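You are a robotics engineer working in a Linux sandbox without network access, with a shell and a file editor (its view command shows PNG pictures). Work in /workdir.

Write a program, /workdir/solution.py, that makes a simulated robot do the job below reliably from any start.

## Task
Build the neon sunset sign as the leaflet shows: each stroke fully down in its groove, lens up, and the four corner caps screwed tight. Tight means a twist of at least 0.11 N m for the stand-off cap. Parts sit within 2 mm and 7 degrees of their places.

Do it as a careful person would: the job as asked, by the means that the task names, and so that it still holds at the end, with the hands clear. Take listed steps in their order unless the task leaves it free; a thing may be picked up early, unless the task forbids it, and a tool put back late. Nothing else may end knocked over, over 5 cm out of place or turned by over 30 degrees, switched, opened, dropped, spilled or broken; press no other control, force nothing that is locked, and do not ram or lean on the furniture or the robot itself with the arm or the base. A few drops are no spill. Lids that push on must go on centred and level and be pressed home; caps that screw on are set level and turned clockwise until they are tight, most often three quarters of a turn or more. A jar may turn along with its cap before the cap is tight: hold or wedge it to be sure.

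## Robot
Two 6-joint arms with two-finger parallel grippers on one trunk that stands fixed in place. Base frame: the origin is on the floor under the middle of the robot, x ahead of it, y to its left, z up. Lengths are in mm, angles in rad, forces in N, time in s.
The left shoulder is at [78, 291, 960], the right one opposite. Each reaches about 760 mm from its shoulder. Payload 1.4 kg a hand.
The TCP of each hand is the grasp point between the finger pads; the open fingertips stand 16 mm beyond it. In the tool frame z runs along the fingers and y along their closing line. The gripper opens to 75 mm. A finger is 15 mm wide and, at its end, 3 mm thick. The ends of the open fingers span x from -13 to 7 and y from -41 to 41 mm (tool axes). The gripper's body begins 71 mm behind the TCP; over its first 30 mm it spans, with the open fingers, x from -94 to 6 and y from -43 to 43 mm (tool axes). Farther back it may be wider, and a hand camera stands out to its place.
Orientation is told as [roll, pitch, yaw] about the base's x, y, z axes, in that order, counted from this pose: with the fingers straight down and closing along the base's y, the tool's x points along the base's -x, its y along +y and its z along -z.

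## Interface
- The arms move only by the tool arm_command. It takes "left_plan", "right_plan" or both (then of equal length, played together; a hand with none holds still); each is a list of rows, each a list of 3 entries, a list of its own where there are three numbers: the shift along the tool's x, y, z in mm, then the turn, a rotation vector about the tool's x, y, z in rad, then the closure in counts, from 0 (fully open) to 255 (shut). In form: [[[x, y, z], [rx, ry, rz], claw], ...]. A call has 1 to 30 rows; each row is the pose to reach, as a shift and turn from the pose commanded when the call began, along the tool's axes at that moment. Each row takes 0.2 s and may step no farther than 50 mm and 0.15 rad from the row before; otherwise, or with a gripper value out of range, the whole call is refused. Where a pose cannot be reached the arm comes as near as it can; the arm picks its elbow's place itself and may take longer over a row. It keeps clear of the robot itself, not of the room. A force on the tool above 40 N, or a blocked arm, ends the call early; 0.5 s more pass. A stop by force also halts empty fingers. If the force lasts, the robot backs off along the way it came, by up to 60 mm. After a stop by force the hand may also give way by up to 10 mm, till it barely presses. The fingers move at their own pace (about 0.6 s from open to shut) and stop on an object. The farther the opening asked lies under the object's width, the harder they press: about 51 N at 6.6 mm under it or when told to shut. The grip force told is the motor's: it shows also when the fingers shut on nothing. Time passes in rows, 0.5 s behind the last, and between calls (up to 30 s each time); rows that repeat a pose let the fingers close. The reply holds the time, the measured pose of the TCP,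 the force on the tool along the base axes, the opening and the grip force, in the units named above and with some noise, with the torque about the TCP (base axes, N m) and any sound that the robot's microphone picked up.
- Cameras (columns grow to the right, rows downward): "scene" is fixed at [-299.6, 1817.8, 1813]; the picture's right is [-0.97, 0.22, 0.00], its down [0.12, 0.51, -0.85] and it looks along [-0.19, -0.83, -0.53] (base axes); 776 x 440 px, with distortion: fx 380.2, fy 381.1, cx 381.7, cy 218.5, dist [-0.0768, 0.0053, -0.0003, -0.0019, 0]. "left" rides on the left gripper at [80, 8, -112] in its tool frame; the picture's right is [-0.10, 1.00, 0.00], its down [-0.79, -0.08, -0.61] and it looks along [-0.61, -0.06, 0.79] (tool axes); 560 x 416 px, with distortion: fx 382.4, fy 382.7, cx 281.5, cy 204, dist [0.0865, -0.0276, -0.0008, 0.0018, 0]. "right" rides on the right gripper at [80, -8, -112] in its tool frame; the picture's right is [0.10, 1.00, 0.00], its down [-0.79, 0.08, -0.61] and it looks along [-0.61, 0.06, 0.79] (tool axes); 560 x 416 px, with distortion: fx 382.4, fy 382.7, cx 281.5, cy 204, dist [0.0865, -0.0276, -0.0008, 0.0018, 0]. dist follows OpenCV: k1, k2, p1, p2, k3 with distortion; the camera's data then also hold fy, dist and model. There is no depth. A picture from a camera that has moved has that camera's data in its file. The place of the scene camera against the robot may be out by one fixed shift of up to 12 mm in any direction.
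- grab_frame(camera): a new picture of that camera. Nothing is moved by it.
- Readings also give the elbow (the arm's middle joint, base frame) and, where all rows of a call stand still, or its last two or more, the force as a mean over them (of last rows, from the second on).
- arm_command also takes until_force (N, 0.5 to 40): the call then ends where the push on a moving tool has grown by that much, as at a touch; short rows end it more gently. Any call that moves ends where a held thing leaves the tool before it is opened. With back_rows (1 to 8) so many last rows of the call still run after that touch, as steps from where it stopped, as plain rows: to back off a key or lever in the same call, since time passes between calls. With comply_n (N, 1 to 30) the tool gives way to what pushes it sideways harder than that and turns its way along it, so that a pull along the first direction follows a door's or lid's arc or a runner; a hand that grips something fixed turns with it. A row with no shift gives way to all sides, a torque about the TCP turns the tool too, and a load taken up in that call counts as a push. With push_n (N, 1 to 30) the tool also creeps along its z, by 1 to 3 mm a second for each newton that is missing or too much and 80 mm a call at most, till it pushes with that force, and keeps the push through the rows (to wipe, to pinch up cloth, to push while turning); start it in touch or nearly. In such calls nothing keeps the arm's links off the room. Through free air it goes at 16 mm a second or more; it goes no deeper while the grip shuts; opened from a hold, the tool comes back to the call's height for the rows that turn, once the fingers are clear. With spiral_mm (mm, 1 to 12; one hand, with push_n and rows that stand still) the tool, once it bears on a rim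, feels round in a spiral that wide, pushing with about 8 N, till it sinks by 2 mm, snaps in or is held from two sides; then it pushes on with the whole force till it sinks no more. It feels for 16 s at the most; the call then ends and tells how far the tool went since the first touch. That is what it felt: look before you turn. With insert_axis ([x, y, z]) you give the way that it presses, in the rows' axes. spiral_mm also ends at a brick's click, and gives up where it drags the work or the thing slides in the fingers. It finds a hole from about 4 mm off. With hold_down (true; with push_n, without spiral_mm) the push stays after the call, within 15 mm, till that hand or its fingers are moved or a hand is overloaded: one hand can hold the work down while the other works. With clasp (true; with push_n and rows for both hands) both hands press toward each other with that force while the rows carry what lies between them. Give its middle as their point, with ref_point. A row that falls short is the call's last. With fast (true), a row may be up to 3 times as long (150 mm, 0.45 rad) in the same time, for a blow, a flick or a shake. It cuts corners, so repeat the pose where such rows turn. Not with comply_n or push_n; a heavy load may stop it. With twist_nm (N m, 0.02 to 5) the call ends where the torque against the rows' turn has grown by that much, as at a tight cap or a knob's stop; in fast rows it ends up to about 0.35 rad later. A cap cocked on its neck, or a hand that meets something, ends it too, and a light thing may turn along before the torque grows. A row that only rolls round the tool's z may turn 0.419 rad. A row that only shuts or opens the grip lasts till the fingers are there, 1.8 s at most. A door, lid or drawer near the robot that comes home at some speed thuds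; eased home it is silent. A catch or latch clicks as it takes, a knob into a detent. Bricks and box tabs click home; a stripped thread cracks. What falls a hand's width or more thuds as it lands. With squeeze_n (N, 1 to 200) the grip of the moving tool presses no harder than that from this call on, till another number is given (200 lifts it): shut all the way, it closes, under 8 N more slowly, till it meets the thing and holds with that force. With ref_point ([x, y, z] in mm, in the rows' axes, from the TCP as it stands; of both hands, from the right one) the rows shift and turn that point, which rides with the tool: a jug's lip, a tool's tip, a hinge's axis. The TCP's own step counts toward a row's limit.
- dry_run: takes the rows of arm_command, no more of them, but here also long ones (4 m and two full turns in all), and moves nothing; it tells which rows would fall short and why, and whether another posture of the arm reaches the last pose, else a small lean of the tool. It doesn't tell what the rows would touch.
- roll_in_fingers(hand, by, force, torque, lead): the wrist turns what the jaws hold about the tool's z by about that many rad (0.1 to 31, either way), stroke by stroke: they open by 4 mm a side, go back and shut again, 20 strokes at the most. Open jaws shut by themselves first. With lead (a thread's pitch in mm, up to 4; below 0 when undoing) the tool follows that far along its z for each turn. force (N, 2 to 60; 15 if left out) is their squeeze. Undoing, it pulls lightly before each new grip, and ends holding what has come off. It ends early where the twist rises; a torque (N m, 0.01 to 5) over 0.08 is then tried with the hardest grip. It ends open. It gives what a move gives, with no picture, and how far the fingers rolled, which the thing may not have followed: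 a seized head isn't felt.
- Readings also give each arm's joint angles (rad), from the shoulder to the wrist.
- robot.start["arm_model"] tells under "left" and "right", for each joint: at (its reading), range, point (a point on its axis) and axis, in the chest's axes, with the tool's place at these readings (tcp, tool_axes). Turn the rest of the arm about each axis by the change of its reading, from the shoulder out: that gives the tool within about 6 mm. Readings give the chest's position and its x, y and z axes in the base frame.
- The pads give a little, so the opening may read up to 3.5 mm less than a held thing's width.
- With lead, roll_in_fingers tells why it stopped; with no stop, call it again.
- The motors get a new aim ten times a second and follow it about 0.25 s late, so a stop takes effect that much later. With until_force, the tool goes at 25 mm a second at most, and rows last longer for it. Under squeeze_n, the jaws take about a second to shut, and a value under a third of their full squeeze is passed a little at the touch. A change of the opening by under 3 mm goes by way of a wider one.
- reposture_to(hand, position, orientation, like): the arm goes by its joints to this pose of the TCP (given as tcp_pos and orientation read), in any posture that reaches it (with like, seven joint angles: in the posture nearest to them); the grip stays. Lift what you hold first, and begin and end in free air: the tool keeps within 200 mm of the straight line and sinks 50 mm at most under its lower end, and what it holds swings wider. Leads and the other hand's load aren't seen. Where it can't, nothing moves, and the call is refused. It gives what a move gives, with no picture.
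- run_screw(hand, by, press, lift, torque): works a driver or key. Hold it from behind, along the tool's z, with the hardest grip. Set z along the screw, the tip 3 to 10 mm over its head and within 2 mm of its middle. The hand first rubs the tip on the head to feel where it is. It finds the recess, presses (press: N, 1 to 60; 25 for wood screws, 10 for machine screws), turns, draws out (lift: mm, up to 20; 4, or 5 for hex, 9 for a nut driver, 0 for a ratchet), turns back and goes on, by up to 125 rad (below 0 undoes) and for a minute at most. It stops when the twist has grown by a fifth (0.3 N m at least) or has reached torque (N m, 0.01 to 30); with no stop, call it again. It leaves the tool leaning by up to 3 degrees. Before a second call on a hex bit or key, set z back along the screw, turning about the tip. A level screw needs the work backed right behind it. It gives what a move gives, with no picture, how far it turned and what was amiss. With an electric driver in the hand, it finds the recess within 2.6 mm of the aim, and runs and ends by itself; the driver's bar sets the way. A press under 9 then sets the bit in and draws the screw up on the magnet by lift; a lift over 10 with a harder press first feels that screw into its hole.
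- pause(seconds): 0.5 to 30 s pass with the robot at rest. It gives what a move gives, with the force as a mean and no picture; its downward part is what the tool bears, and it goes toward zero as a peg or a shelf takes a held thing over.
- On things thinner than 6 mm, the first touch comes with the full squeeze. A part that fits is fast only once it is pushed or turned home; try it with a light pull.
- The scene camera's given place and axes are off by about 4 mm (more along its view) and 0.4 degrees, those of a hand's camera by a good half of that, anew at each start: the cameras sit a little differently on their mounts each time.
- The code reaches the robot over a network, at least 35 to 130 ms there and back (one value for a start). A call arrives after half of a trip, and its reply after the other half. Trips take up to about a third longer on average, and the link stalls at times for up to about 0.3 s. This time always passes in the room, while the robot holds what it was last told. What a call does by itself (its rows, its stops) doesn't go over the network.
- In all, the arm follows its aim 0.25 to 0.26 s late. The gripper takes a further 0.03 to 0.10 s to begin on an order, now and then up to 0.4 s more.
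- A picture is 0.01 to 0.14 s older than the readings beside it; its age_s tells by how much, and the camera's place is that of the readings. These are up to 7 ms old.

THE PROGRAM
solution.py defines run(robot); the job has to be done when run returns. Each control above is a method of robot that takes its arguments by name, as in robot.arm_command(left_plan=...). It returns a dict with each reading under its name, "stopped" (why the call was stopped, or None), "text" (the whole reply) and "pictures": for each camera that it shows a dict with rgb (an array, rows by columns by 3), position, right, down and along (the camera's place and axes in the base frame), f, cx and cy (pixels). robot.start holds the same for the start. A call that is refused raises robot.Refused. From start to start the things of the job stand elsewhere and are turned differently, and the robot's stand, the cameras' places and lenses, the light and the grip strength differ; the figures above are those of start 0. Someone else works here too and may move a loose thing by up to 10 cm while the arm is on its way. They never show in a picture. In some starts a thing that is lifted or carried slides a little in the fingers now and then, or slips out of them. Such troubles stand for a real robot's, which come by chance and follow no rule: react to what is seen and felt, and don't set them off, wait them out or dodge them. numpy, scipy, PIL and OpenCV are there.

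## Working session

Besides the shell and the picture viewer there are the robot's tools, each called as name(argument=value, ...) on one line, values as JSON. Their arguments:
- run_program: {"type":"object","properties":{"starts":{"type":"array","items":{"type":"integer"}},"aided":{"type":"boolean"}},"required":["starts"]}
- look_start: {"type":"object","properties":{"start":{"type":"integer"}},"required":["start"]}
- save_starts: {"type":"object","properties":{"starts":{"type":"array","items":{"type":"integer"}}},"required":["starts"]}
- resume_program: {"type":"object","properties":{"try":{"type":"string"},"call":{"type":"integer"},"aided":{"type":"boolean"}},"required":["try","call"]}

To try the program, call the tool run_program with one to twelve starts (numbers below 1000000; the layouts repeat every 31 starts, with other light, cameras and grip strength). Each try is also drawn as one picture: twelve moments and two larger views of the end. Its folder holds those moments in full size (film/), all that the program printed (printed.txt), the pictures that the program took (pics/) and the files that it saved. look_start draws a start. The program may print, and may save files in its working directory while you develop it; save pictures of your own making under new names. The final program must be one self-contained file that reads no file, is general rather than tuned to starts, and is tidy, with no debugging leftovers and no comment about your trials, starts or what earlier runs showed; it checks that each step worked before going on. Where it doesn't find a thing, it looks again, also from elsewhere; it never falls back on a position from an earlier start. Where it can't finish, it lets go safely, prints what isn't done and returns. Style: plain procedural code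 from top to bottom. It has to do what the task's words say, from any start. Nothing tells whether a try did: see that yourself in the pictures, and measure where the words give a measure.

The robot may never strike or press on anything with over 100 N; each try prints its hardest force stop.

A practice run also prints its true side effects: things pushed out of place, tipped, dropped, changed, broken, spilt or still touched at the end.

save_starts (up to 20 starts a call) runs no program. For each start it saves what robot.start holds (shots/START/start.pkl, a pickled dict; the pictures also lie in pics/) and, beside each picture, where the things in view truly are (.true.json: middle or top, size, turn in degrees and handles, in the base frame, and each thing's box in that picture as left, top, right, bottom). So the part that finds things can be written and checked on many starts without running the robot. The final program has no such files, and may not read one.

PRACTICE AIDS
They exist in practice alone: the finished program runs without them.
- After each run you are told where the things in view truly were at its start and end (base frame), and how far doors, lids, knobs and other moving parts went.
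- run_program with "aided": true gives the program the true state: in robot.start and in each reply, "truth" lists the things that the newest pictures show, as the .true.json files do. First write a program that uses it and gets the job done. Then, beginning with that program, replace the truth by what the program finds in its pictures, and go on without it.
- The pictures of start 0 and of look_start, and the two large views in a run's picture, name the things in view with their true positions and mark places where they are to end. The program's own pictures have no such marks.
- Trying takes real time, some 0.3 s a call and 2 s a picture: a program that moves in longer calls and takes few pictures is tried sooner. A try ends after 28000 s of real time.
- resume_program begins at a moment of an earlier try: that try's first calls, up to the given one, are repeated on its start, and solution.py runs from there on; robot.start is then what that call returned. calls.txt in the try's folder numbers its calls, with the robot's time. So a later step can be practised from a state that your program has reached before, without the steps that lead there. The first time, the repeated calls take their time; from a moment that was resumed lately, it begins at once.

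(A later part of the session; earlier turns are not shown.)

View /tmp/a.png

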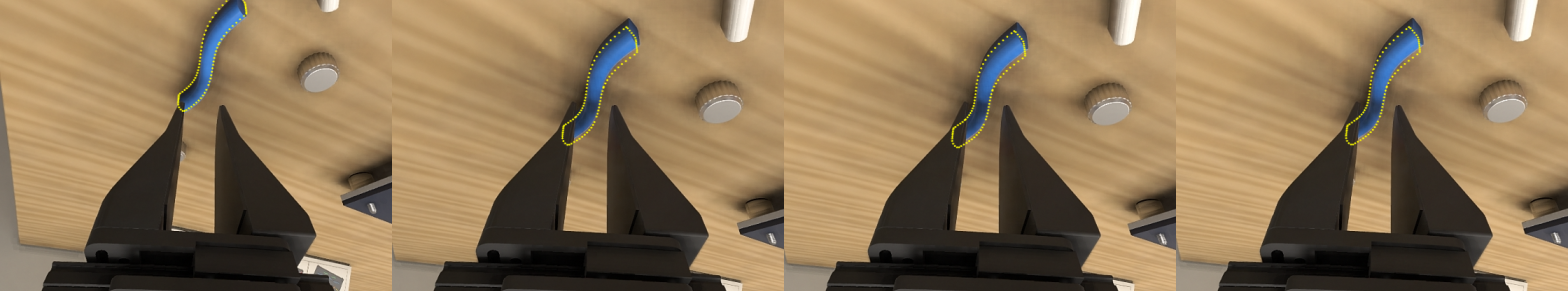

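```bash
cd /workdir/dev; cut -c1-90 /tmp/o1.txt /tmp/o2.txt; ls; wc -l src/*; cat mk.sh; cat src/p8_main.py; cat src/dbg.py
```

```text
0 N 20 picks 27 down 7 away 5 pull 1 rake 0 [] tilts [8, 0, 8, 15, 15, 0, 8, 15, 8, 0, 8, 
2 N 20 picks 23 down 3 away 3 pull 1 rake 0 [] tilts [8, 0, 22, 29, 15, 35, 22, 29, 15, 0,
4 N 20 picks 23 down 3 away 0 pull 0 rake 0 [] tilts [8, 15, 22, 29, 0, 29, 8, 29, 8, 0, 8
6 N 20 picks 28 down 8 away 5 pull 1 rake 0 [] tilts [8, 8, 15, 15, 22, 8, 8, 22, 0, 0, 15
8 N 20 picks 32 down 12 away 5 pull 1 rake 0 [] tilts [8, 8, 8, 8, 22, 8, 8, 8, 35, 22, 8,
10 N 20 picks 24 down 4 away 3 pull 1 rake 0 [] tilts [8, 0, 8, 22, 15, 22, 22, 22, 0, 8, 
12 N 20 picks 33 down 13 away 5 pull 1 rake 3 [] tilts [8, 8, 15, 29, 29, 50, 15, 8, 50, 5
14 N 20 picks 30 down 10 away 5 pull 1 rake 0 [] tilts [8, 0, 8, 29, 8, 15, 0, 29, 8, 8, 8
16 N 20 picks 33 down 13 away 7 pull 1 rake 0 [] tilts [0, 8, 22, 29, 22, 8, 8, 15, 8, 8, 
18 N 20 picks 22 down 2 away 0 pull 0 rake 0 [] tilts [8, 0, 22, 15, 8, 15, 8, 22, 0, 0, 8
20 N 20 picks 31 down 11 away 6 pull 1 rake 1 [] tilts [8, 0, 22, 29, 8, 8, 8, 15, 46, 22,
22 N 20 picks 24 down 4 away 0 pull 1 rake 0 [] tilts [8, 0, 29, 29, 16, 29, 8, 29, 0, 8, 
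24 N 20 picks 28 down 8 away 4 pull 1 rake 0 [] tilts [22, 8, 8, 15, 8, 35, 8, 22, 8, 15, 
26 N 20 picks 34 down 14 away 9 pull 1 rake 2 [] tilts [50, 8, 8, 15, 29, 8, 46, 35, 0, 29
28 N 20 picks 31 down 11 away 4 pull 1 rake 2 [] tilts [0, 0, 8, 35, 41, 35, 50, 15, 8, 29
30 N 20 picks 27 down 7 away 2 pull 1 rake 0 [] tilts [8, 29, 22, 35, 22, 15, 0, 22, 8, 8,
1 N 20 picks 26 down 6 away 3 pull 1 rake 0 [] tilts [0, 8, 16, 15, 22, 29, 24, 22, 0, 0, 
3 N 20 picks 27 down 7 away 5 pull 1 rake 0 [] tilts [8, 8, 8, 15, 8, 29, 8, 35, 8, 0, 8, 
5 N 20 picks 25 down 5 away 0 pull 0 rake 0 [] tilts [8, 0, 15, 15, 0, 35, 0, 22, 0, 0, 8,
7 N 20 picks 27 down 7 away 4 pull 1 rake 0 [] tilts [8, 0, 22, 22, 15, 29, 8, 15, 8, 0, 8
9 N 20 picks 22 down 2 away 2 pull 1 rake 0 [] tilts [8, 8, 15, 29, 22, 16, 0, 29, 8, 8, 2
11 N 20 picks 30 down 10 away 8 pull 1 rake 0 [] tilts [8, 8, 8, 8, 8, 35, 22, 16, 29, 16,
13 N 20 picks 27 down 7 away 1 pull 0 rake 0 [] tilts [8, 8, 8, 22, 22, 0, 8, 8, 0, 8, 0, 
15 N 20 picks 26 down 6 away 4 pull 1 rake 0 [] tilts [0, 15, 29, 35, 22, 8, 8, 15, 22, 8,
17 N 20 picks 33 down 13 away 7 pull 1 rake 3 [] tilts [0, 8, 8, 22, 8, 50, 0, 8, 8, 46, 3
19 N 20 picks 41 down 21 away 10 pull 2 rake 2 [] tilts [8, 29, 0, 8, 8, 50, 46, 8, 29, 0,
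21 N 20 picks 30 down 10 away 6 pull 1 rake 0 [] tilts [0, 0, 29, 41, 29, 22, 8, 15, 8, 0,
23 N 20 picks 30 down 10 away 4 pull 1 rake 2 [] tilts [8, 0, 22, 22, 22, 29, 8, 22, 46, 5
25 N 20 picks 22 down 2 away 0 pull 0 rake 0 [] tilts [8, 8, 35, 8, 22, 29, 0, 29, 8, 8, 0
27 N 20 picks 28 down 8 away 3 pull 1 rake 0 [] tilts [8, 8, 29, 35, 22, 22, 8, 22, 8, 8, 
29 N 20 picks 28 down 8 away 6 pull 1 rake 0 [] tilts [15, 8, 0, 8, 35, 15, 29, 15, 8, 8, 
ba.pkl
ba.py
base0.py
board0.py
bview.py
cam0.py
cov.py
d_main.py
fake.py
fitb.py
full.py
gerr.py
ins.py
kerr.py
kin0.py
layouts.pkl
ld.py
lib.py
lib_old.py
mk.sh
mkx.py
moved.py
mp.py
oracle.py
poses0.pkl
reach.py
rel.py
s_main.py
sheet.py
src
src_v1
src_v10
src_v2
src_v3
src_v4
src_v5
src_v6
src_v7
src_v8
src_v9
t.py
t1.py
t10.py
t11.py
t12.py
t13.py
t14.py
t15.py
t16.py
t17.py
t18.py
t19.py
t2.py
t20.py
t21.py
t22.py
t23.py
t24.py
t3.py
t4.py
t5.py
t6.py
t7.py
t8.py
t9.py
tr.py
truths.pkl
undef.py
upd.py
votes.py
x_cap.py
x_first.py
x_ins.py
x_ins2.py
x_main.py
x_ring.py
x_servo.py
x_steep.py
x_survey.py
    32 src/dbg.py
   376 src/p1_geom.py
   270 src/p2_board.py
   274 src/p3_parts.py
   170 src/p4_motion.py
   508 src/p5_plan.py
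   125 src/p6_survey.py
   177 src/p7_a_look.py
   334 src/p7_b_handle.py
   189 src/p7_c_board.py
   156 src/p7_d_stroke.py
   161 src/p7_e_cap.py
    62 src/p8_main.py
  2834 total
#!/bin/bash
# usage: mk.sh main.py  -> builds solution.py and dev/lib.py
cd /workdir/dev
cat src/p[1-7]_*.py src/dbg.py > lib.py
cat lib.py ${1:-src/p8_main.py} > ../solution.py


# ---------------------------------------------------------------- the job

def rake_in_far_things():
    """While the jib is still loose, draws in what is out of the hands' reach."""
    for _ in range(10):
        far = [thing for thing in WORLD['things'] if not can_pick(thing, height_maps([thing]))]
        if not far or not (any(clear_round(thing) or rake(thing) for thing in far) or arrange_board()):
            return


def mend_strokes():
    """Checks all strokes that are in, and sets those in again that have come up."""
    for groove in unseated_grooves():
        note_unseated(groove)
        build_stroke(groove)


def build_sign():
    """Does the leaflet's steps in their order, and ends at the first one that can't be done."""
    if not survey():
        return
    arrange_board()
    for groove, (kind, *_) in enumerate(GROOVES):
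        log('GROOVE', groove, kind)  #DBG
        if kind == 'jib':
            rake_in_far_things()
        if not build_stroke(groove):
            log('FAILED', groove)  #DBG
            continue  #DBG
            return
    mend_strokes()
    arrange_board()
    for stud in sorted(range(len(STUDS)), key=lambda stud: -stud_place(stud)[0]):
        log('STUD', stud)  #DBG
        build_cap(stud)
    mend_strokes()


def hands_clear():
    for hand in HANDS:
        if holding(hand):
            set_aside(hand)
        park(hand)


def run(robot):
    begin(robot)
    try:  #DBG
        work(robot)  #DBG
    finally:  #DBG
        dump()  #DBG
def work(robot):  #DBG
    for step in (build_sign, hands_clear):
        try:
            step()
        except robot.Refused as refusal:
            print('The robot refused a move:', refusal)
    undone = [f'{kind} (step {groove + 1})' for groove, (kind, *_) in enumerate(GROOVES) if groove not in WORLD['filled']]
    undone += [f'cap {stud + 1}' for stud in range(len(STUDS)) if stud not in WORLD['tight']]
    print('Not done: ' + ', '.join(undone) if undone else 'The sign is built.')

import pickle, time, copy  #DBG
VIEWS = []  #DBG
TRACE = []  #DBG
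def log(*a):  #DBG
    line = ' '.join(str(x) for x in ['[%.0f c%d v%d]' % (WORLD.get('time', 0), WORLD.get('calls', 0), len(VIEWS) - 1)] + [np.round(x, 2).tolist() if isinstance(x, (np.ndarray, float, np.floating)) else x for x in a])  #DBG
    open('log.txt', 'a').write(line + '\n')  #DBG
def trace(tag, reply, plans):  #DBG
    TRACE.append((tag, {k: v for k, v in reply.items() if k not in ('pictures', 'truth')}, {h: ARM[h]['aim'].copy() for h in HANDS}))  #DBG
    WORLD['calls'] = WORLD.get('calls', 0) + 1  #DBG
    extra = [l for l in reply['text'].split('\n') if l and not l.startswith(('left_', 'right_', 'chest', 't:', 'stops so far')) and 'joints allow' not in l]  #DBG
    if extra: log('TEXT', *extra)  #DBG
def snapshot():  #DBG
    return copy.deepcopy(dict(arm={h: dict(ARM[h], held=ARM[h]['held'] and dict(ARM[h]['held'], view=None)) for h in HANDS}, world={k: v for k, v in WORLD.items() if k not in ('robot', 'table', 'unseen', 'fixtures', 'misses', 'reply', 'truth', 'views')}))  #DBG
def keep_view(view, picture):  #DBG
    WORLD['calls'] = WORLD.get('calls', 0) + 1  #DBG
    view['n'] = len(VIEWS)  #DBG
    s = snapshot()  #DBG
    for h in HANDS: s['arm'][h]['sights'] = [0] * len(s['arm'][h]['sights'])  #DBG
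    VIEWS.append(dict(hand=view['hand'], joints=view['joints'], width=view['width'], picture={k: v for k, v in picture.items() if k != 'rgb'}, state=s, truth=WORLD.get('truth')))  #DBG
def dump():  #DBG
    pickle.dump(dict(views=VIEWS, trace=TRACE, arm={h: dict(ARM[h], held=None) for h in HANDS}, world={k: v for k, v in WORLD.items() if k not in ('robot', 'views')}), open('dump.pkl', 'wb'))  #DBG
def off_seat(T, groove, board=None):  #DBG
    d = inverse((WORLD['board'] if board is None else board) @ seat_of(groove)) @ T  #DBG
    if d[0, 0] < 0: d = pose(turn=(0, 0, math.pi)) @ d  #DBG
    return np.r_[d[:3, 3], np.degrees(turn_of(d))]  #DBG
def true_near(place):  #DBG
    things = [t for t in WORLD.get('truth') or [] if 'board' not in t['name']]  #DBG
    t = min(things, key=lambda t: norm(np.array(t['centre']) - place), default=None)  #DBG
    return t and (t['name'], t['centre'], t.get('yaw'), t.get('tilt'), t.get('foot_top_z'))  #DBG
def true_board():  #DBG
    return [(t['centre'][:2], t['yaw']) for t in WORLD.get('truth') or [] if 'board' in t['name']]  #DBG
```

```bash
cd /workdir/dev; cat src/p7_b_handle.py
```

```text
# ---------------------------------------------------------------- picking up and putting down

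def holding(hand):
    held = ARM[hand]['held']
    return held is not None and -4.5 < ARM[hand]['width'] - GRASPS[held['kind']]['width'][held['grasp']] < 3


def held_pose(hand):
    return tool(hand) @ ARM[hand]['held']['grip']


def held_pixels(view):
    held = ARM[view['hand']]['held']
    return silhouette(view, held['kind'], held_pose(view['hand']), 4) if held else 0


def close_spread(thing):
    return np.diag(1 / np.square([30, 30, 1.5 if thing['askew'] else 0.7, 0.003, 0.003, 0.001 if thing['kind'] == 'cap' else 1.0]))


def refit(view, thing, reaches=(10, 7, 5, 3, 2)):
    """Corrects a thing's pose from close by; False if it isn't there as it was thought to be."""
    kind, T = thing['kind'], thing['pose']
    fit = lying_cap_fit(view, T) if kind == 'fallen cap' else fit_thing(view, kind, T, close_spread(thing), reaches)
    if kind in LINES and not (fit and fit['share'] > 0.35):
        wide = fit_thing(view, kind, T, close_spread(thing), (22, 15, 10, 7, 5, 3, 2))
        fit = wide if wide and wide['share'] > 0.6 else fit
    if fit:  #DBG
        log('  refit', kind, (fit['pose'] - T)[:3, 3], math.degrees(wrap(yaw_of(fit['pose']) - yaw_of(T))), fit.get('hits'), fit['share'], fit.get('miss'))  #DBG
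    if not fit or fit['share'] < 0.35:
        return thing['askew'] and overlap(view, kind, T)[0] > 0.35
    if COLOUR_OF[kind] == 'yellow' and fit['miss'] > 0.6 and not thing['askew']:
        rival = ray_fit(view, 'fallen ray' if kind == 'ray' else 'ray', fit['pose'], close_spread(thing))
        if rival and rival['miss'] < fit['miss'] - 0.2:
            return False
    thing['pose'] = fit['pose']
    return True


WALLS = {kind: stroke_mesh(kind, np.array([(side, z) for side in (4, -4) for z in (4, 6, 8, 10, 11)]), 0.5).reshape(-1, 3)
         for kind in LINES}


def squared_up(kind, grip, width):
    """A thing's pose in the tool's frame once the closing pads have turned and centred it."""
    if kind not in WALLS:
        return shifted(grip, (0, -grip[1, 3], 0))
    for _ in range(2):
        x, y, z = apply(grip, WALLS[kind]).T
        touched = (z < TIP[2]) & (x < FINGER[0, 1]) & (x > np.interp(-z, -FINGER[:, 0], FINGER[:, 2])) & (np.abs(y) < width / 2 + 8)
        if touched.sum() > 3:
            points = np.c_[x, y, z][touched]
            turns = [turned(np.eye(4), angle * grip[:3, 2], points.mean(0)) for angle in np.radians(np.arange(-12, 12.1, 0.25))]
            turn = min(turns, key=lambda turn: np.ptp(apply(turn, points)[:, 1]))
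            across = apply(turn, points)[:, 1]
            grip = shifted(turn @ grip, (0, -(across.max() + across.min()) / 2, 0))
    return grip


def see_grip(view):
    """Measures how the held thing lies in the fingers; False if it has slid there too far for that."""
    held, at = ARM[view['hand']]['held'], true_pose(view['hand'], view['joints'])
    if held['kind'] not in CREASES:
        return True
    T, pads, mesh = at @ held['taken'], at @ pose(TIP), MESHES[held['kind']]
    firm, slid = (fit_thing(view, held['kind'], T, stiffness_about(T, pads, spread), reaches) for spread, reaches in (
        ((0.2, 0.2, 0.03, 0.001, 0.001, 0.002), (5, 3, 2, 2)), ((1, 0.2, 0.3, 0.001, 0.02, 0.002), (12, 9, 6, 4, 3, 2, 2))))
    log('  grip', *[fit and ((inverse(at) @ fit['pose'] - held['taken'])[:3, 3].round(1).tolist(), round(float(fit['share']), 2), round(float(fit['miss']), 2)) for fit in (firm, slid)])  #DBG
    if (slid and slid['miss'] < min(firm['miss'] - 0.35 if firm else 1.0, 1.0)
            and norm(apply(slid['pose'], mesh) - apply(T, mesh)).mean() > 2.2):
        held['grip'] = held['taken'] = inverse(at) @ slid['pose']
        log('SLID')  #DBG
    elif slid and held['kind'] == 'cap' and slid['miss'] < min(firm['miss'] if firm else 1.0, 1.0):
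        held['grip'] = inverse(at) @ slid['pose']
    elif firm and firm['share'] > 0.4:
        held['grip'] = inverse(at) @ firm['pose']
    inner = cv2.erode(silhouette(view, held['kind'], at @ held['grip']), np.ones((3, 3), np.uint8)) & view['free']
    shown = (inner & colour_mask(view, COLOUR_OF[held['kind']])).sum() / max(inner.sum(), 1)
    log('  shown', shown, held.get('shown'), 'SLIPPED' if shown <= held.get('shown', 0) - 0.35 else '')  #DBG
    return shown > held.setdefault('shown', shown) - 0.35


def let_go(hand, room):
    """Opens the fingers by this much, and wider where there is space for that, and leaves upward."""
    unload(hand)
    maps, width, held = height_maps(), ARM[hand]['width'] + room, ARM[hand]['held']
    if held:
        draw_thing(maps[0], held['kind'], held_pose(hand))
    for _ in range(3):
        width += 3 * (clearance(maps, raised(tool(hand), 4), hand_points(hand, width + 7)) > 0)
    set_grip(hand, width)
    ARM[hand]['held'] = None
    rise(hand, 38)


def find_dropped(hand):
    """Looks for the thing that this hand has lost."""
    kind, below = ARM[hand]['held']['kind'], apply(tool(hand), TIP) * [1, 1, 0] + [0, 0, TABLE_Z + 15]
    log('DROPPED', kind, below, ARM[hand]['width'])  #DBG
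    ARM[hand]['held'] = None
    set_grip(hand, ARM[hand]['width'] + PICK_ROOM)
    rise(hand, 30)
    search(kind, below)


def pick(plan):
    """Takes a thing as planned; False, with what is known brought up to date, where that fails."""
    hand, thing, grasp = plan['hand'], plan['thing'], plan['grasp']
    kind, (degrees, wider, _) = thing['kind'], SKEWS[plan['skew']]
    table, hold = GRASPS[kind], skewed(kind, grasp, degrees)
    opening = table['width'][grasp] + PICK_ROOM + wider + 6 * thing['askew']
    park(OTHER[hand])
    travel(hand, above(hand, thing['pose'] @ hold, 40), claw_for(opening))
    for height, reaches, allowed in ((40, (10, 7, 5, 3, 2), 12), (15, (6, 4, 3, 2), 5)):
        if height < 40:
            settle(hand, raised(thing['pose'] @ hold, height), 3, 5, 0.03, 2)
        view, expected = look(hand), thing['pose']
        if not refit(view, thing, reaches):
            forget(thing)
            if not take_in(view, kind):
                search(kind, expected[:3, 3])
            return False
        if norm((thing['pose'] - expected)[:3, 3]) > allowed or abs(wrap(yaw_of(thing['pose']) - yaw_of(expected))) > 0.25:
            return False
    goal = thing['pose'] @ hold
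    if settle(hand, goal, 2.2, 1.2, 0.025) or norm(miss_of(hand, goal)[0] * [1, 1, 1.6]) < 4.5:
        set_grip(hand, 0, squeeze_n=200)
    grip = squared_up(kind, inverse(tool(hand)) @ goal @ inverse(table['pose'][grasp]), table['width'][grasp])
    ARM[hand]['held'] = dict(thing, grasp=grasp, grip=grip, taken=grip)
    log('closed', ARM[hand]['width'], WORLD['reply'][hand + '_grasp_force'], 'level', thing['pose'][2, 3], 'miss', miss_of(hand, goal)[0])  #DBG
    if not holding(hand) or miss_of(hand, goal)[0][2] < -3.8:
        blame(thing, hand, grasp)
        let_go(hand, max(4, opening - ARM[hand]['width']))
        return False
    forget(thing)
    see_grip(look(hand))
    return True


def carry(hand, T):
    """Brings the held thing to the pose T; False, after a search for it, if it is lost on the way."""
    park(OTHER[hand])
    for _ in range(2):
        if not holding(hand) or travel(hand, within_reach(hand, T @ inverse(ARM[hand]['held']['grip']))):
            break
    if not holding(hand):
        find_dropped(hand)
    return holding(hand)


def put_down(hand, place):
    """Sets the held thing down on the table."""
    held = ARM[hand]['held']
    if not carry(hand, raised(place, 9)):
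        return
    see_grip(look(hand))
    goal, lag = place @ inverse(held['grip']), lag_of(hand)
    drive(hand, [pushing(hand, raised(goal, height), apply(goal, TIP), (0, 0, -force), lag)
                 for height, force in ((5, 0), (2, 0), (-1, 0.5), (-3, 1.2), (-3, 1.2))])
    log('DOWN', held['kind'], (held_pose(hand) - place)[:3, 3])  #DBG
    thing = dict(new_thing(held['kind'], levelled(held_pose(hand), TABLE_Z)), moves=held['moves'] + 1, troubles=held['troubles'])
    let_go(hand, PICK_ROOM)
    WORLD['things'].append(thing)


def set_aside(hand, onward=None):
    """Puts the held thing on a free place, from where it can be taken by a grasp of low onward cost."""
    held = ARM[hand]['held']
    grasps = np.arange(len(GRASPS[held['kind']]['cost']))
    first = {other: np.where((grasps == held['grasp']) & (other == hand), 0, np.inf) for other in HANDS}
    plan = staging_plan(held, first, onward or any_grasp(held['kind'])) or staging_plan(held, first, first)
    put_down(hand, plan['place'] if plan else held['pose'])


def move_away(thing, avoid):
    """Takes a thing to a place outside of an area of the map; False if no way to do that is seen."""
    maps = height_maps()
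    picks = {hand: pick_costs(hand, thing, maps) for hand in HANDS}
    plan = staging_plan(thing, {hand: picks[hand][0] for hand in HANDS}, any_grasp(thing['kind']), avoid)
    log('AWAY', thing['kind'], thing['pose'][:2, 3], plan and plan['place'][:2, 3])  #DBG
    if plan and pick(dict(plan, thing=thing, skew=picks[plan['hand']][1][plan['grasp']])):
        put_down(plan['hand'], plan['place'])
    return plan is not None


def can_pick(thing, maps):
    return any(pick_costs(hand, thing, maps)[0].min() < LAST_RESORT for hand in HANDS)


# ---------------------------------------------------------------- getting at what lies too far off or too close to others

# The jib serves as a rake.  This is its corner, with x along its long side and its foot turned back toward y.
HOOK = flat_pose(*-LINE_MIDDLES['jib'], 0, math.atan2(*-LINES['jib'][0][::-1]))
HOOK_SIDES = [complex(*apply(inverse(HOOK), MESHES['jib'][end, 5])[:2]) for end in (1, -2)]
# The ground that it takes, with room to spare and with next to none.
RAKE_OUTLINES = [stroke_mesh('jib', np.linspace((-half, 0), (half, 0), 5)).reshape(-1, 3) for half in (8, 5)]
# A pull goes along the long side, or veers toward the foot's side; the hand rises as it comes in.
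RAKE_STROKE, RAKE_FRICTION, RAKE_WAYS = 70.0, 0.25, -np.exp(-1j * np.array([0, 0.3, 0.6]))
RAKE_STEPS = np.array([[HOOK @ pose(RAKE_STROKE * share * np.array([way.real, way.imag, 0]), (0, 0.25 * share, 0))
                        @ inverse(HOOK) for share in np.linspace(0, 1, 11)] for way in RAKE_WAYS])


def outline_of(thing):
    return apply(thing['pose'], MESHES[thing['kind']][::2, ::5].reshape(-1, 3))


def gap_to_board(boards, points):
    """How far some points lie outside of the board at these poses, at the least."""
    local = (points - boards[..., None, :3, 3]) @ boards[..., :3, :2]
    return (np.abs(local) - BOARD_HALF).max(-1).min(-1)


def raked_by(thing, hooks, ways):
    """How far pulls would shift a thing, as it is pushed out of the hook step by step; places are complex numbers here."""
    mesh = MESHES[thing['kind']]
    reach = PROFILE[:, 0].max() + norm((mesh - mesh.mean(1, keepdims=True))[..., :2]).max()
    points = apply(thing['pose'], mesh.mean(1)[1:-1:2] if len(mesh) > 2 else mesh.mean(1))
    # The hook is taken to come down a little wide of its aim.
    line = start = (points - hooks[:, None, :3, 3]) @ hooks[:, :3, :2] @ [1, 1j] + 2j
    spread, ways = start[0].var() + 20, ways[:, None]
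    for _, side in product(range(round(RAKE_STROKE / 2.5)), HOOK_SIDES):
        line = line - 2.5 / len(HOOK_SIDES) * ways
        gaps, arms = line - np.clip((line / side).real, 0, 1) * side, line - line.mean(1, keepdims=True)
        gap, arm = (np.take_along_axis(values, np.abs(gaps).argmin(1)[:, None], 1) for values in (gaps, arms))
        normal = np.exp(1j * np.angle(gap))
        push = normal * np.exp(1j * np.clip(np.angle(ways / normal), -RAKE_FRICTION, RAKE_FRICTION))
        lever = (arm.conj() * push).imag
        yielding = spread * (push / normal).real + np.maximum(lever * (arm.conj() * normal).imag, 0)
        line = line + np.maximum(reach - np.abs(gap), 0) / yielding * (spread * push + 1j * lever * arms)
    shifts = (line - start + RAKE_STROKE * ways).mean(1)[:, None]
    return (shifts.real * hooks[:, :3, 0] + shifts.imag * hooks[:, :3, 1]) * [1, 1, 0]


def hooking_poses(thing, heading, maps):
    """Poses of the jib with its foot behind a thing and clear of everything, and how awkward each one is."""
    line = apply(thing['pose'], MESHES[thing['kind']].mean(1)) * [1, 1, 0] + [0, 0, TABLE_Z]
    points = line[2:-2:max(2, len(line) // 8)] if len(line) > 8 else line[:1]
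    # With the hook raised a little the hand leans more, and so reaches farther.
    hooks, awkward = map(np.array, zip(*[
        (pose((0, 0, max(3, 1.5 + 72 * lean)), (0, 0, heading + turn))
         @ pose((0.67 * aside + short, -aside, 0), (0, -lean, 0)) @ inverse(HOOK), abs(short - 18) / 20 + abs(turn) + 25 * lean)
        for turn in np.radians(range(-30, 41, 10)) for aside in range(10, 31, 4)
        for short in (12, 15, 18, 23, 30) for lean in (0, 0.035, 0.07)]))
    poses = np.concatenate([shifted(hooks, point) for point in points])
    roomy, free = (clearance(maps[:1] * 2, poses, (outline, outline[:1] + [0, 0, 4])) > 1 for outline in RAKE_OUTLINES)
    return poses[free], (np.tile(awkward, len(points)) + 3 * ~roomy)[free]


def raking_ways(hand, thing, maps):
    """For each grasp of the jib the cost of raking a thing in with it, and the jib's poses through that pull."""
    holds, outward = GRASPS['jib']['pose'], (thing['pose'][:3, 3] - SHOULDER[hand]) * [1, 1, 0]
    costs, pulls = np.full(len(holds), np.inf), np.zeros((len(holds), *RAKE_STEPS.shape[1:]))
    if (thing['kind'] == 'jib' or any(GROOVES[groove][0] == 'jib' for groove in WORLD['filled'])
            or norm(outward) < 600 or hand != nearer_hand(thing['pose'][:3, 3])):
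        return costs, pulls
    places, penalties = hooking_poses(thing, math.atan2(outward[1], outward[0]), maps)
    on_hook = inverse(HOOK) @ holds
    grasps = np.nonzero(((on_hook @ [*TIP, 1])[:, 0] < -50) & (on_hook[:, 0, 2] > 0.5) & (len(places) > 0))[0]
    reaches = np.array([pose_costs(hand, places @ holds[grasp], np.full(len(places), 12), maps) for grasp in grasps])
    if not np.isfinite(reaches).any():
        return costs, pulls
    beside = ((thing['pose'] - places @ HOOK)[:, :3, 3] * (places @ HOOK)[:, :3, 1]).sum(1)
    likely = np.argsort(penalties + reaches.min(0) + beside / 5)[:400]
    chosen, ways = np.repeat(likely, len(RAKE_WAYS)), np.tile(np.arange(len(RAKE_WAYS)), len(likely))
    shifts = raked_by(thing, places[chosen] @ HOOK, RAKE_WAYS[ways])
    gains = norm(outward) - norm(outward + shifts)
    jammed = np.array([gap_to_board(WORLD['board'], outline_of(thing) + shift) < 3 for shift in shifts])
    penalties = penalties[chosen] + np.where(gains > 2, (55 - np.minimum(gains, 55)) / 6, np.inf) + 6 * jammed
    for grasp, reach in zip(grasps, reaches):
        later = pose_costs(hand, places[chosen] @ RAKE_STEPS[ways, 3] @ holds[grasp], np.full(len(chosen), 12), maps)
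        totals = penalties + reach[chosen] + 0.1 * later
        costs[grasp], pulls[grasp] = totals.min(), places[chosen[totals.argmin()]] @ RAKE_STEPS[ways[totals.argmin()]]
    return costs, pulls


def rake(thing):
    """Draws a thing nearer, with the loose jib for a hook; False where that can't be done."""
    hand, seen = nearer_hand(thing['pose'][:3, 3]), thing['pose']
    inward = RAKE_STROKE * unit((SHOULDER[hand] - seen[:3, 3]) * [1, 1, 0])
    costs = {other: raking_ways(other, thing, height_maps(things_but(*known('jib'))))[0] for other in HANDS}
    if gap_to_board(WORLD['board'], outline_of(thing) + inward) < 0 or not np.isfinite(costs[hand]).any():
        return False
    if fetch('jib', lambda other, maps: costs[other] - costs[hand].min()) is None:
        return False
    held = ARM[hand]['held']
    cost, pull = (values[held['grasp']] for values in raking_ways(hand, thing, height_maps()))
    log('RAKE', thing['kind'], seen[:2, 3], pull[0][:3, 3], lean_of(pull[0]), (pull[-1] - pull[0])[:2, 3], cost)  #DBG
    if np.isfinite(cost) and carry(hand, raised(pull[0], 24)):
        view = look(hand)
        see_grip(view)
        if refit(dict(view, free=view['free'] & (1 - held_pixels(view))), thing):
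            path = shifted(pull, (thing['pose'] - seen)[:3, 3]) @ inverse(held['grip'])
            settle(hand, within_reach(hand, path[0]), 3, 2.5, 0.03, 4)
            look(hand)  #DBG
            if miss_of(hand, path[0])[0][2] > -7:
                lag, shift = lag_of(hand), (pull[-1] - pull[0])[:3, 3] * [1, 1, 0]
                drive(hand, [pushing(hand, T, T[:3, 3], np.zeros(3), lag) for T in path[1:]])
                look(hand)  #DBG
                drive(hand, [shifted(aim(hand), -0.08 * shift)])
                thing['pose'] = shifted(thing['pose'], 0.8 * shift)
            rise(hand, 35)
    if ARM[hand]['held']:
        set_aside(hand)
    forget(thing)
    search(thing['kind'], thing['pose'][:3, 3])
    return True


def room_for(thing, maps):
    """Points on a hand that takes a thing in the best way, or else rakes it in; None if neither can be done."""
    kind, ways = thing['kind'], []
    for hand in HANDS:
        costs, skews = pick_costs(hand, thing, maps)
        ways.append((costs.min(), hand, thing['pose'] @ skewed(kind, costs.argmin(), SKEWS[skews[costs.argmin()]][0])))
    for hand in HANDS if min(way[0] for way in ways) > LAST_RESORT / 2 else ():
        costs, pulls = raking_ways(hand, thing, maps)
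        ways.append((LAST_RESORT / 2 + costs.min(), hand, pulls[costs.argmin(), 0] @ GRASPS['jib']['pose'][costs.argmin()]))
    cost, hand, T = min(ways, key=lambda way: way[0])
    return apply(T, np.vstack(hand_points(hand, 44))) if np.isfinite(cost) else None


def clear_round(thing):
    """Moves away a neighbour that keeps the hands from a thing; False if that wouldn't help."""
    room = room_for(thing, height_maps([thing]))
    if room is None:
        return False
    area = np.zeros(MAP_SHAPE, np.uint8)
    fill_hull(area, cells_of(np.vstack([room[room[:, 2] < thing['pose'][2, 3] + 28], outline_of(thing)])))
    near, avoid = cv2.dilate(area, disc(22)), cv2.dilate(area, disc(60))
    others = [other for other in things_but(thing) if at_pixels(near, cells_of(outline_of(other))).any()]
    others.sort(key=lambda other: not can_pick(thing, height_maps(things_but(other))))
    return any(move_away(other, avoid) for other in others)
```

```bash
cd /workdir/dev; cat src/p7_c_board.py src/p7_d_stroke.py
```

```text
# ---------------------------------------------------------------- moving the board

EASY_RADIUS, NEAREST_STUD, STUD_OPENING = 495.0, 275.0, 24.0
STUD_POINTS = np.c_[STUDS, np.zeros(4)]


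def hover(hand, goal, claw=None):
    """Brings the held thing, or else the TCP, to goal() and measures the board; the view, or None after a slip."""
    for attempt in range(3):
        WORLD['board'], held = levelled(WORLD['board'], BOARD_Z), ARM[hand]['held']
        if not held:
            park(OTHER[hand])
            travel(hand, within_reach(hand, goal()), claw)
        elif not carry(hand, goal()):
            return None
        view = look(hand)
        if held and not see_grip(view) and held['moves'] < 3:
            return None
        if see_board(view, goal()[:3, 3], held_pixels(view)) or attempt == 2:
            return view
        if not locate_board(hand):
            raise RuntimeError('the board is nowhere to be seen')


def board_distance(A, B):
    """How far the studs lie apart, in the mean, between poses of the board."""
    return norm(STUD_POINTS @ np.swapaxes((A - B)[..., :3, :3], -1, -2) + (A - B)[..., None, :3, 3]).mean(-1)


def board_goal():
    """The best place for the board: its studs in easy reach, and no loose thing shut in by it."""
    board = levelled(WORLD['board'], BOARD_Z)
    boards = np.array([board] + [flat_pose(board[0, 3] + x, board[1, 3] + y, BOARD_Z, yaw_of(board) + yaw)
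                                 for x in range(-220, 71, 10) for y in range(-180, 181, 15)
                                 for yaw in np.radians(range(-48, 49, 8))])
    studs = STUD_POINTS @ np.swapaxes(boards[:, :3, :3], 1, 2) + boards[:, None, :3, 3]
    radii = np.minimum(*[norm((studs - SHOULDER[hand])[..., :2]) - min(frame_shift(hand)[0], 0) for hand in HANDS])
    costs = ((np.maximum(radii - EASY_RADIUS, 0) / 10) ** 1.3).sum(1)
    rim = box_points((*-BOARD_HALF - 16, 0), (*BOARD_HALF + 16, 1), 30)[::2]
    cells = np.rint(cells_of(rim @ np.swapaxes(boards[:, :3, :3], 1, 2) + boards[:, None, :3, 3]))
    fits = at_pixels(WORLD['table'] & (WORLD['fixtures'] <= TABLE_Z), cells).all(1) & (studs[..., 0].min(1) > NEAREST_STUD)
    costs[1:] += np.where(fits, 3 + board_distance(boards, board) / 60, np.inf)[1:]
    for thing in WORLD['things']:
        if not thing['askew']:
            costs[1:] += 0.6 * (gap_to_board(boards, outline_of(thing)) < 34)[1:]
            shut_in = room_for(thing, height_maps([thing])) is None
            room = room_for(thing, height_maps([thing], with_board=False)) if shut_in else None
            if room is not None:
                costs += 25 * (gap_to_board(boards, room[room[:, 2] < BOARD_Z + 22][::3]) < 28)
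    return boards[costs.argmin()]


def dragged(board, stud, shift):
    """Where the board comes to lie when one of its studs is drawn by this shift."""
    for _ in range(8):
        lever = np.cross([0, 0, 1], board[:3, :3] @ STUD_POINTS[stud]) / norm(STUDS[stud])
        slide = np.linalg.solve(np.eye(3) + np.outer(lever, lever), shift / 8)
        board = flat_pose(*board[:3, 3] + slide, yaw_of(board) + lever @ slide / norm(STUDS[stud]))
    return board


def pull_board(goal):
    """Draws the board by a bare stud toward a pose; False if no pull would bring it nearer."""
    board, maps, table, pulls = levelled(WORLD['board'], BOARD_Z), height_maps(), GRASPS['cap'], []
    for stud in set(range(len(STUDS))) - WORLD['capped']:
        shift = apply(goal, STUD_POINTS[stud]) - apply(board, STUD_POINTS[stud])
        shift *= min(1, 75 / (norm(shift) + 1e-6))
        gain = board_distance(board, goal) - board_distance(dragged(board, stud, shift), goal)
        holds = shifted(table['pose'], stud_place(stud) - [0, 0, 1.5])
        for hand in HANDS if gain > 4 else ():
            costs = table['cost'] + pose_costs(hand, holds, np.full(len(holds), STUD_OPENING), maps) + pose_costs(
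                hand, shifted(holds, shift), np.full(len(holds), 8), (WORLD['fixtures'],) * 2)
            pulls.append((costs.min() - gain / 6, stud, hand, costs.argmin(), shift.tolist()))
    cost, stud, hand, grasp, shift = min(pulls, default=[np.inf] * 5)
    if not np.isfinite(cost):
        return False

    def hold():
        return shifted(table['pose'][grasp], stud_place(stud) - [0, 0, 1.5])

    log('PULL', stud, hand, np.array(shift), 'tilt', round(math.degrees(TILTS[grasp % len(TILTS)])))  #DBG
    hover(hand, lambda: raised(hold(), 24), claw_for(STUD_OPENING))
    if board_distance(levelled(WORLD['board'], BOARD_Z), board) > 15:
        return True
    settle(hand, hold(), 2.5, 1.8, 0.04, 4)
    lag = lag_of(hand)
    set_grip(hand, 0, squeeze_n=30)
    start = tool(hand)
    if 2 < ARM[hand]['width'] < 9:
        path = [shifted(start, share * np.array(shift)) for share in np.linspace(0, 1, 12)]
        drive(hand, [pushing(hand, T, apply(T, TIP), 4 * unit(np.array(shift)), lag) for T in path])
    log('  pulled', ARM[hand]['width'], apply(tool(hand), TIP) - apply(start, TIP), WORLD['reply'][hand + '_force'])  #DBG
    WORLD['board'] = dragged(board, stud, (apply(tool(hand), TIP) - apply(start, TIP)) * [1, 1, 0])
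    log('  foreseen', WORLD['board'][:2, 3], math.degrees(yaw_of(WORLD['board'])))  #DBG
    let_go(hand, STUD_OPENING - 6)
    locate_board(hand)
    return True


def arrange_board():
    """Moves the board where that is needed, having cleared its way; False if it stays where it is."""
    locate_board()
    start, goal = levelled(WORLD['board'], BOARD_Z), board_goal()
    log('ARRANGE', start[:2, 3], math.degrees(yaw_of(start)), goal[:2, 3], math.degrees(yaw_of(goal)))  #DBG
    if board_distance(start, goal) < 10:
        return False
    boards = np.array([blend(start, goal, share) for share in np.linspace(0, 1, 6)])
    way, stuck = np.max([board_footprint(T, 25) for T in boards], 0), []
    for _ in range(2 * len(WORLD['things'])):
        things = [thing for thing in things_but(*stuck)
                  if gap_to_board(boards, outline_of(thing)).min() < min(32, gap_to_board(start, outline_of(thing)) - 3)]
        if not things:
            break
        if not move_away(things[0], way):
            stuck.append(things[0])
    for _ in range(10):
        if board_distance(levelled(WORLD['board'], BOARD_Z), goal) < 12 or not pull_board(goal):
            break
    return board_distance(levelled(WORLD['board'], BOARD_Z), start) > 8


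# ---------------------------------------------------------------- fetching

def fetch(kind, finish):
    """Gets a thing into a hand that can bring it to its goal, at the cost finish(hand, maps); the hand, or None."""
    arranged, righting = False, kind in FALLS
    for _ in range(16):
        if righting and known('fallen ' + kind):
            righting = stand_up(kind)
            continue
        if not known(kind):
            if kind not in KINDS or not search(kind, WORLD['board'][:3, 3]):
                return None
            continue
        askew = [thing for thing in known(kind) if thing['askew']]
        maps = height_maps(things_but(*askew))
        costs = {hand: finish(hand, maps) for hand in HANDS}
        awkward = min((costs[hand] + GRASPS[kind]['cost']).min() for hand in HANDS) > 7
        plan = plan_for(askew or known(kind), costs)
        log('PLAN', kind, plan and (plan['hand'], round(float(plan['cost']), 1), plan['thing']['pose'][:3, 3].round().tolist(), 'tilt', round(180 - lean_of(GRASPS[kind]['pose'][plan['grasp']])), 'skew', int(plan['skew']), plan['place'][:2, 3].tolist() if 'place' in plan else ''))  #DBG
        stuck = plan is None or plan['cost'] > LAST_RESORT
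        if stuck and any(clear_round(thing) or rake(thing) for thing in known(kind) if not can_pick(thing, maps)):
            continue
        if (stuck or awkward and not askew) and not arranged:
            arranged = True
            if arrange_board():
                continue
        if plan is None:
            return None
        if pick(plan):
            if 'place' not in plan:
                return plan['hand']
            put_down(plan['hand'], plan['place'])
    return None


def tell_sides(thing):
    """Looks along a fallen ray, from either end, to tell its lens from its foot."""
    flip, for_flip = flat_pose(0, 0, 0, math.pi), 0.0
    for _, view in zip(range(3), close_views(nearer_hand(thing['pose'][:3, 3]), thing['pose'], (0, 180))):
        fits = [ray_fit(view, 'fallen ray', thing['pose'] @ T, close_spread(thing), (0,)) for T in (np.eye(4), flip)]
        log('  fallen', [fit and round(float(fit['miss']), 2) for fit in fits], true_near(thing['pose'][:3, 3]))  #DBG
        if all(fits) and min(fit['miss'] for fit in fits) < 0.85:
            thing['pose'], for_flip = fits[0]['pose'], for_flip + fits[0]['miss'] - fits[1]['miss']
        if abs(for_flip) > 0.25:
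            break
    thing['pose'] = thing['pose'] @ (flip if for_flip > 0 else np.eye(4))


def stand_up(kind):
    """Takes a fallen ray or cap across its width and sets it on its foot; False if it can't be taken."""
    fallen = 'fallen ' + kind
    for thing in known(fallen) if kind == 'ray' else ():
        tell_sides(thing)
    hand = fetch(fallen, lambda hand, maps: GRASPS[fallen]['righting'])
    if hand is None:
        return not known(fallen)
    held, holds = ARM[hand]['held'], GRASPS[kind]['pose']
    grip = held['grip'] @ FALLS[kind]
    grasp = np.argmin(((holds - inverse(grip))[:, :3, :3] ** 2).sum((1, 2)))
    log('STAND UP', hand, np.degrees(turn_of(grip @ pose() @ holds[grasp])))  #DBG
    # The wrist turns as far as the table lets it; the thing drops through the last few degrees.
    grip[:3, :3] = holds[grasp, :3, :3].T
    ARM[hand]['held'] = dict(new_thing(kind, levelled(held['pose'], TABLE_Z)), grasp=grasp, grip=grip, taken=grip)
    rise(hand, 45)
    set_aside(hand)
    return True


# ---------------------------------------------------------------- setting a stroke in

# Where the lead comes down, along the groove from its end and across it.
TAPS = [(-3, 0), (-3.5, -2.3), (-3.5, 2.3), (-5.5, 0)]
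TAP_FORCE, END_FORCE, WAG = 2.5, 2.8, math.radians(1.5)


def press_in(hand, way, slack):
    """From above its groove, taps a stroke's lead in and then lowers the rest; True if it went down to within slack."""
    held, side = ARM[hand]['held'], way['side']
    mouth, end = raised(WORLD['board'] @ way['seat'] @ way['frame'], GROOVE_DEPTH), way['frame'][:3, 3]

    def lead_place():
        T = inverse(mouth) @ held_pose(hand) @ way['frame']
        return T[:3, 3] - [0, 0, FOOT_HALF_WIDTH * abs(T[2, 1])]

    def step(place, force=(0, 0, 0), share=1.0, yaw=0.0):
        T = led_in(way, place, share, yaw)
        at = T @ inverse(held['grip'])
        return pushing(hand, at, apply(T, end) if share else apply(at, TIP), mouth[:3, :3] @ force, lag)

    def note(tag):  #DBG
        log('  I', tag, lead_place(), np.degrees(turn_of(inverse(mouth) @ held_pose(hand) @ way['frame'])))  #DBG

    rim = 0.0
    for x, y in TAPS:
        y = side * (y - 6 * way['roll'])
        lag = lag_of(hand) if lead_place()[2] > rim + 2 else lag
        drive(hand, [step((x, y, rim + height)) for height in (5, 4, 3.3, 3)])
        note('near')  #DBG
        lag = lag_of(hand)
        drive(hand, [step((x, y, rim + 3 - 6 * share), (0, 0, -TAP_FORCE * share ** 2)) for share in (0.3, 0.6, 0.85, 1)]
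              + [step((x, y + side * share, rim - 4), (0, side * share * TAP_FORCE, -TAP_FORCE))
                 for share in (0, 0.5, 1, 1, 0.3)])
        note('tap')  #DBG
        if lead_place()[2] < rim - 2.6:
            break
        rim = max(rim, lead_place()[2] - 0.5)
        drive(hand, [step((x, y, height)) for height in (rim, rim + 3)])
    else:
        return False
    x, y, floor = lead_place()
    drive(hand, [step((x + share * (0.5 - x), y / 2, floor), (share * END_FORCE, across * side, -1))
                 for share, across in ((0.3, 0.5), (0.7, 1), (1, 0), (1, -1), (1, 0), (1, 1), (1, 0))])
    note('along')  #DBG
    if lead_place()[0] > 6.3 or lead_place()[2] > floor + 1.7:
        return False
    shares = (0.88, 0.76, 0.65, 0.55, 0.46, 0.38, 0.31, 0.25, 0.2, 0.15, 0.11, 0.07, 0.04, 0.02, 0.01, 0.01)
    drive(hand, [step((0.5, 0, floor), (END_FORCE, 1.2 * math.cos(turn), -1.5 - 2 * (1 - share)), share, WAG * math.sin(turn))
                 for share, turn in zip(shares, np.arange(1, 17) * math.pi / 2)])
    note('level')  #DBG
    if norm(lead_place()[:2]) > 9:
        return False
    for wider in (1, 2):
        turns = np.arange(12) * math.pi / 3
        sizes = np.minimum(1, np.minimum(turns + 0.6, turns[-1] - turns) / 2)
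        drive(hand, [step((0, 0, floor), (3 * size * math.cos(turn), 3 * size * math.sin(turn), -2.5 - 0.35 * turn), 0,
                          wider * size * WAG * math.sin(1.5 * turn)) for size, turn in zip(sizes, turns)])
        note('final')  #DBG
        if lead_place()[2] < floor + 1.3:
            break
    return lead_place()[2] < floor + slack and holding(hand)


def seat_offset(view, groove):
    """How far a stroke appears from its seat at the most; None where the view doesn't tell."""
    kind, seat = GROOVES[groove][0], seat_of(groove)
    if not see_board(view, (WORLD['board'] @ seat)[:3, 3], silhouette(view, kind, WORLD['board'] @ seat, 7)):
        return None
    T, line = WORLD['board'] @ seat, MESHES[kind][:, 5]
    fit = fit_thing(view, kind, T, np.diag(1 / np.square([5, 5, 0.02, 0.001, 0.001, 0.2])), (8, 5, 3, 2), sunk=True)
    offset = norm(apply(fit['pose'], line) - apply(T, line)).max() if fit and fit['share'] > 0.3 else np.inf
    log('  offset', groove, offset, fit and (fit['hits'], round(float(fit['share']), 2)), true_near(T[:3, 3]))  #DBG
    return offset


def is_seated(hand, groove):
    """Looks from up to four sides whether a stroke is down in its groove."""
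    offsets = []
    for _, view in zip(range(4), close_views(hand, WORLD['board'] @ seat_of(groove), (90, -90))):
        offset = seat_offset(view, groove)
        offsets += [] if offset is None else [offset]
        if offsets and (offsets[0] < 1.4 or len(offsets) > 1 and max(offsets) < 2.0):
            return True
        if len(offsets) == 3 or len(offsets) == 2 and min(offsets) > 2.5:
            break
    return not offsets or np.median(offsets) < 2.0


def try_groove(hand, groove):
    """Tries the best ways into a groove with the held stroke; True if it is down."""
    ways, costs = ways_into(groove), way_costs(hand, groove, [ARM[hand]['held']['grasp']], height_maps())[:, 0]
    for slack in (1.3, 2.6):
        way = ways[np.argmin(costs)]
        log('WAY', groove, round(math.degrees(yaw_of(way['frame']))), way['side'], round(math.degrees(way['pitch'])), round(math.degrees(way['roll'])), costs.min())  #DBG
        costs[np.argmin(costs)] += 1.2
        if not hover(hand, lambda: led_in(way, (-3, 0, 12))):
            return False
        log('  joints', ARM[hand]['joints'])  #DBG
        if press_in(hand, way, slack):
            return True
        log('NOT DOWN')  #DBG
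        unload(hand)
    return False


def give_back(hand, finish):
    """Sets aside a held thing that wouldn't go in, to be taken afresh and in another way."""
    held, maps = ARM[hand]['held'], height_maps()
    blame(held, hand, held['grasp'])
    set_aside(hand, {other: finish(other, maps) + GRASPS[held['kind']]['cost'] + held['troubles'][other] for other in HANDS})


def note_unseated(groove):
    """Finds a stroke that lies on the board about its groove."""
    log('NOT SEATED', groove)  #DBG
    kind, seat = GROOVES[groove][0], WORLD['board'] @ seat_of(groove)
    WORLD['filled'].discard(groove)
    if not any(take_in(view, kind) for view in views_of(seat[:3, 3], 220)):
        WORLD['things'].append(new_thing(kind, raised(seat, 3), askew=True))


def build_stroke(groove):
    def finish(hand, maps):
        return groove_costs(hand, groove, maps)

    for _ in range(5):
        hand = fetch(GROOVES[groove][0], finish)
        if hand is None:
            return False
        if try_groove(hand, groove):
            let_go(hand, RELEASE_ROOM)
            if is_seated(hand, groove):
                WORLD['filled'].add(groove)
                return True
            note_unseated(groove)
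        elif ARM[hand]['held']:
            give_back(hand, finish)
    return False


def unseated_grooves():
    """Looks over the whole sign once more; the grooves whose strokes are no longer down."""
    doubtful = set(WORLD['filled'])
    for x, y in ((-95, 40), (-70, -60), (70, -60), (80, 30), (0, 50)):
        for view in views_of(apply(WORLD['board'], (x, y, 0)), 210):
            for groove in sorted(doubtful):
                seat = WORLD['board'] @ seat_of(groove)
                if overlap(view, GROOVES[groove][0], seat)[1] > 0.9 and norm((seat - view['camera'])[:3, 3]) < 270:
                    offset = seat_offset(view, groove)
                    doubtful -= {groove} if offset is not None and offset < 1.2 else set()
            break
    log('DOUBTFUL', sorted(doubtful))  #DBG
    return [groove for groove in sorted(doubtful) if not is_seated(nearer_hand((WORLD['board'] @ seat_of(groove))[:3, 3]), groove)]
```

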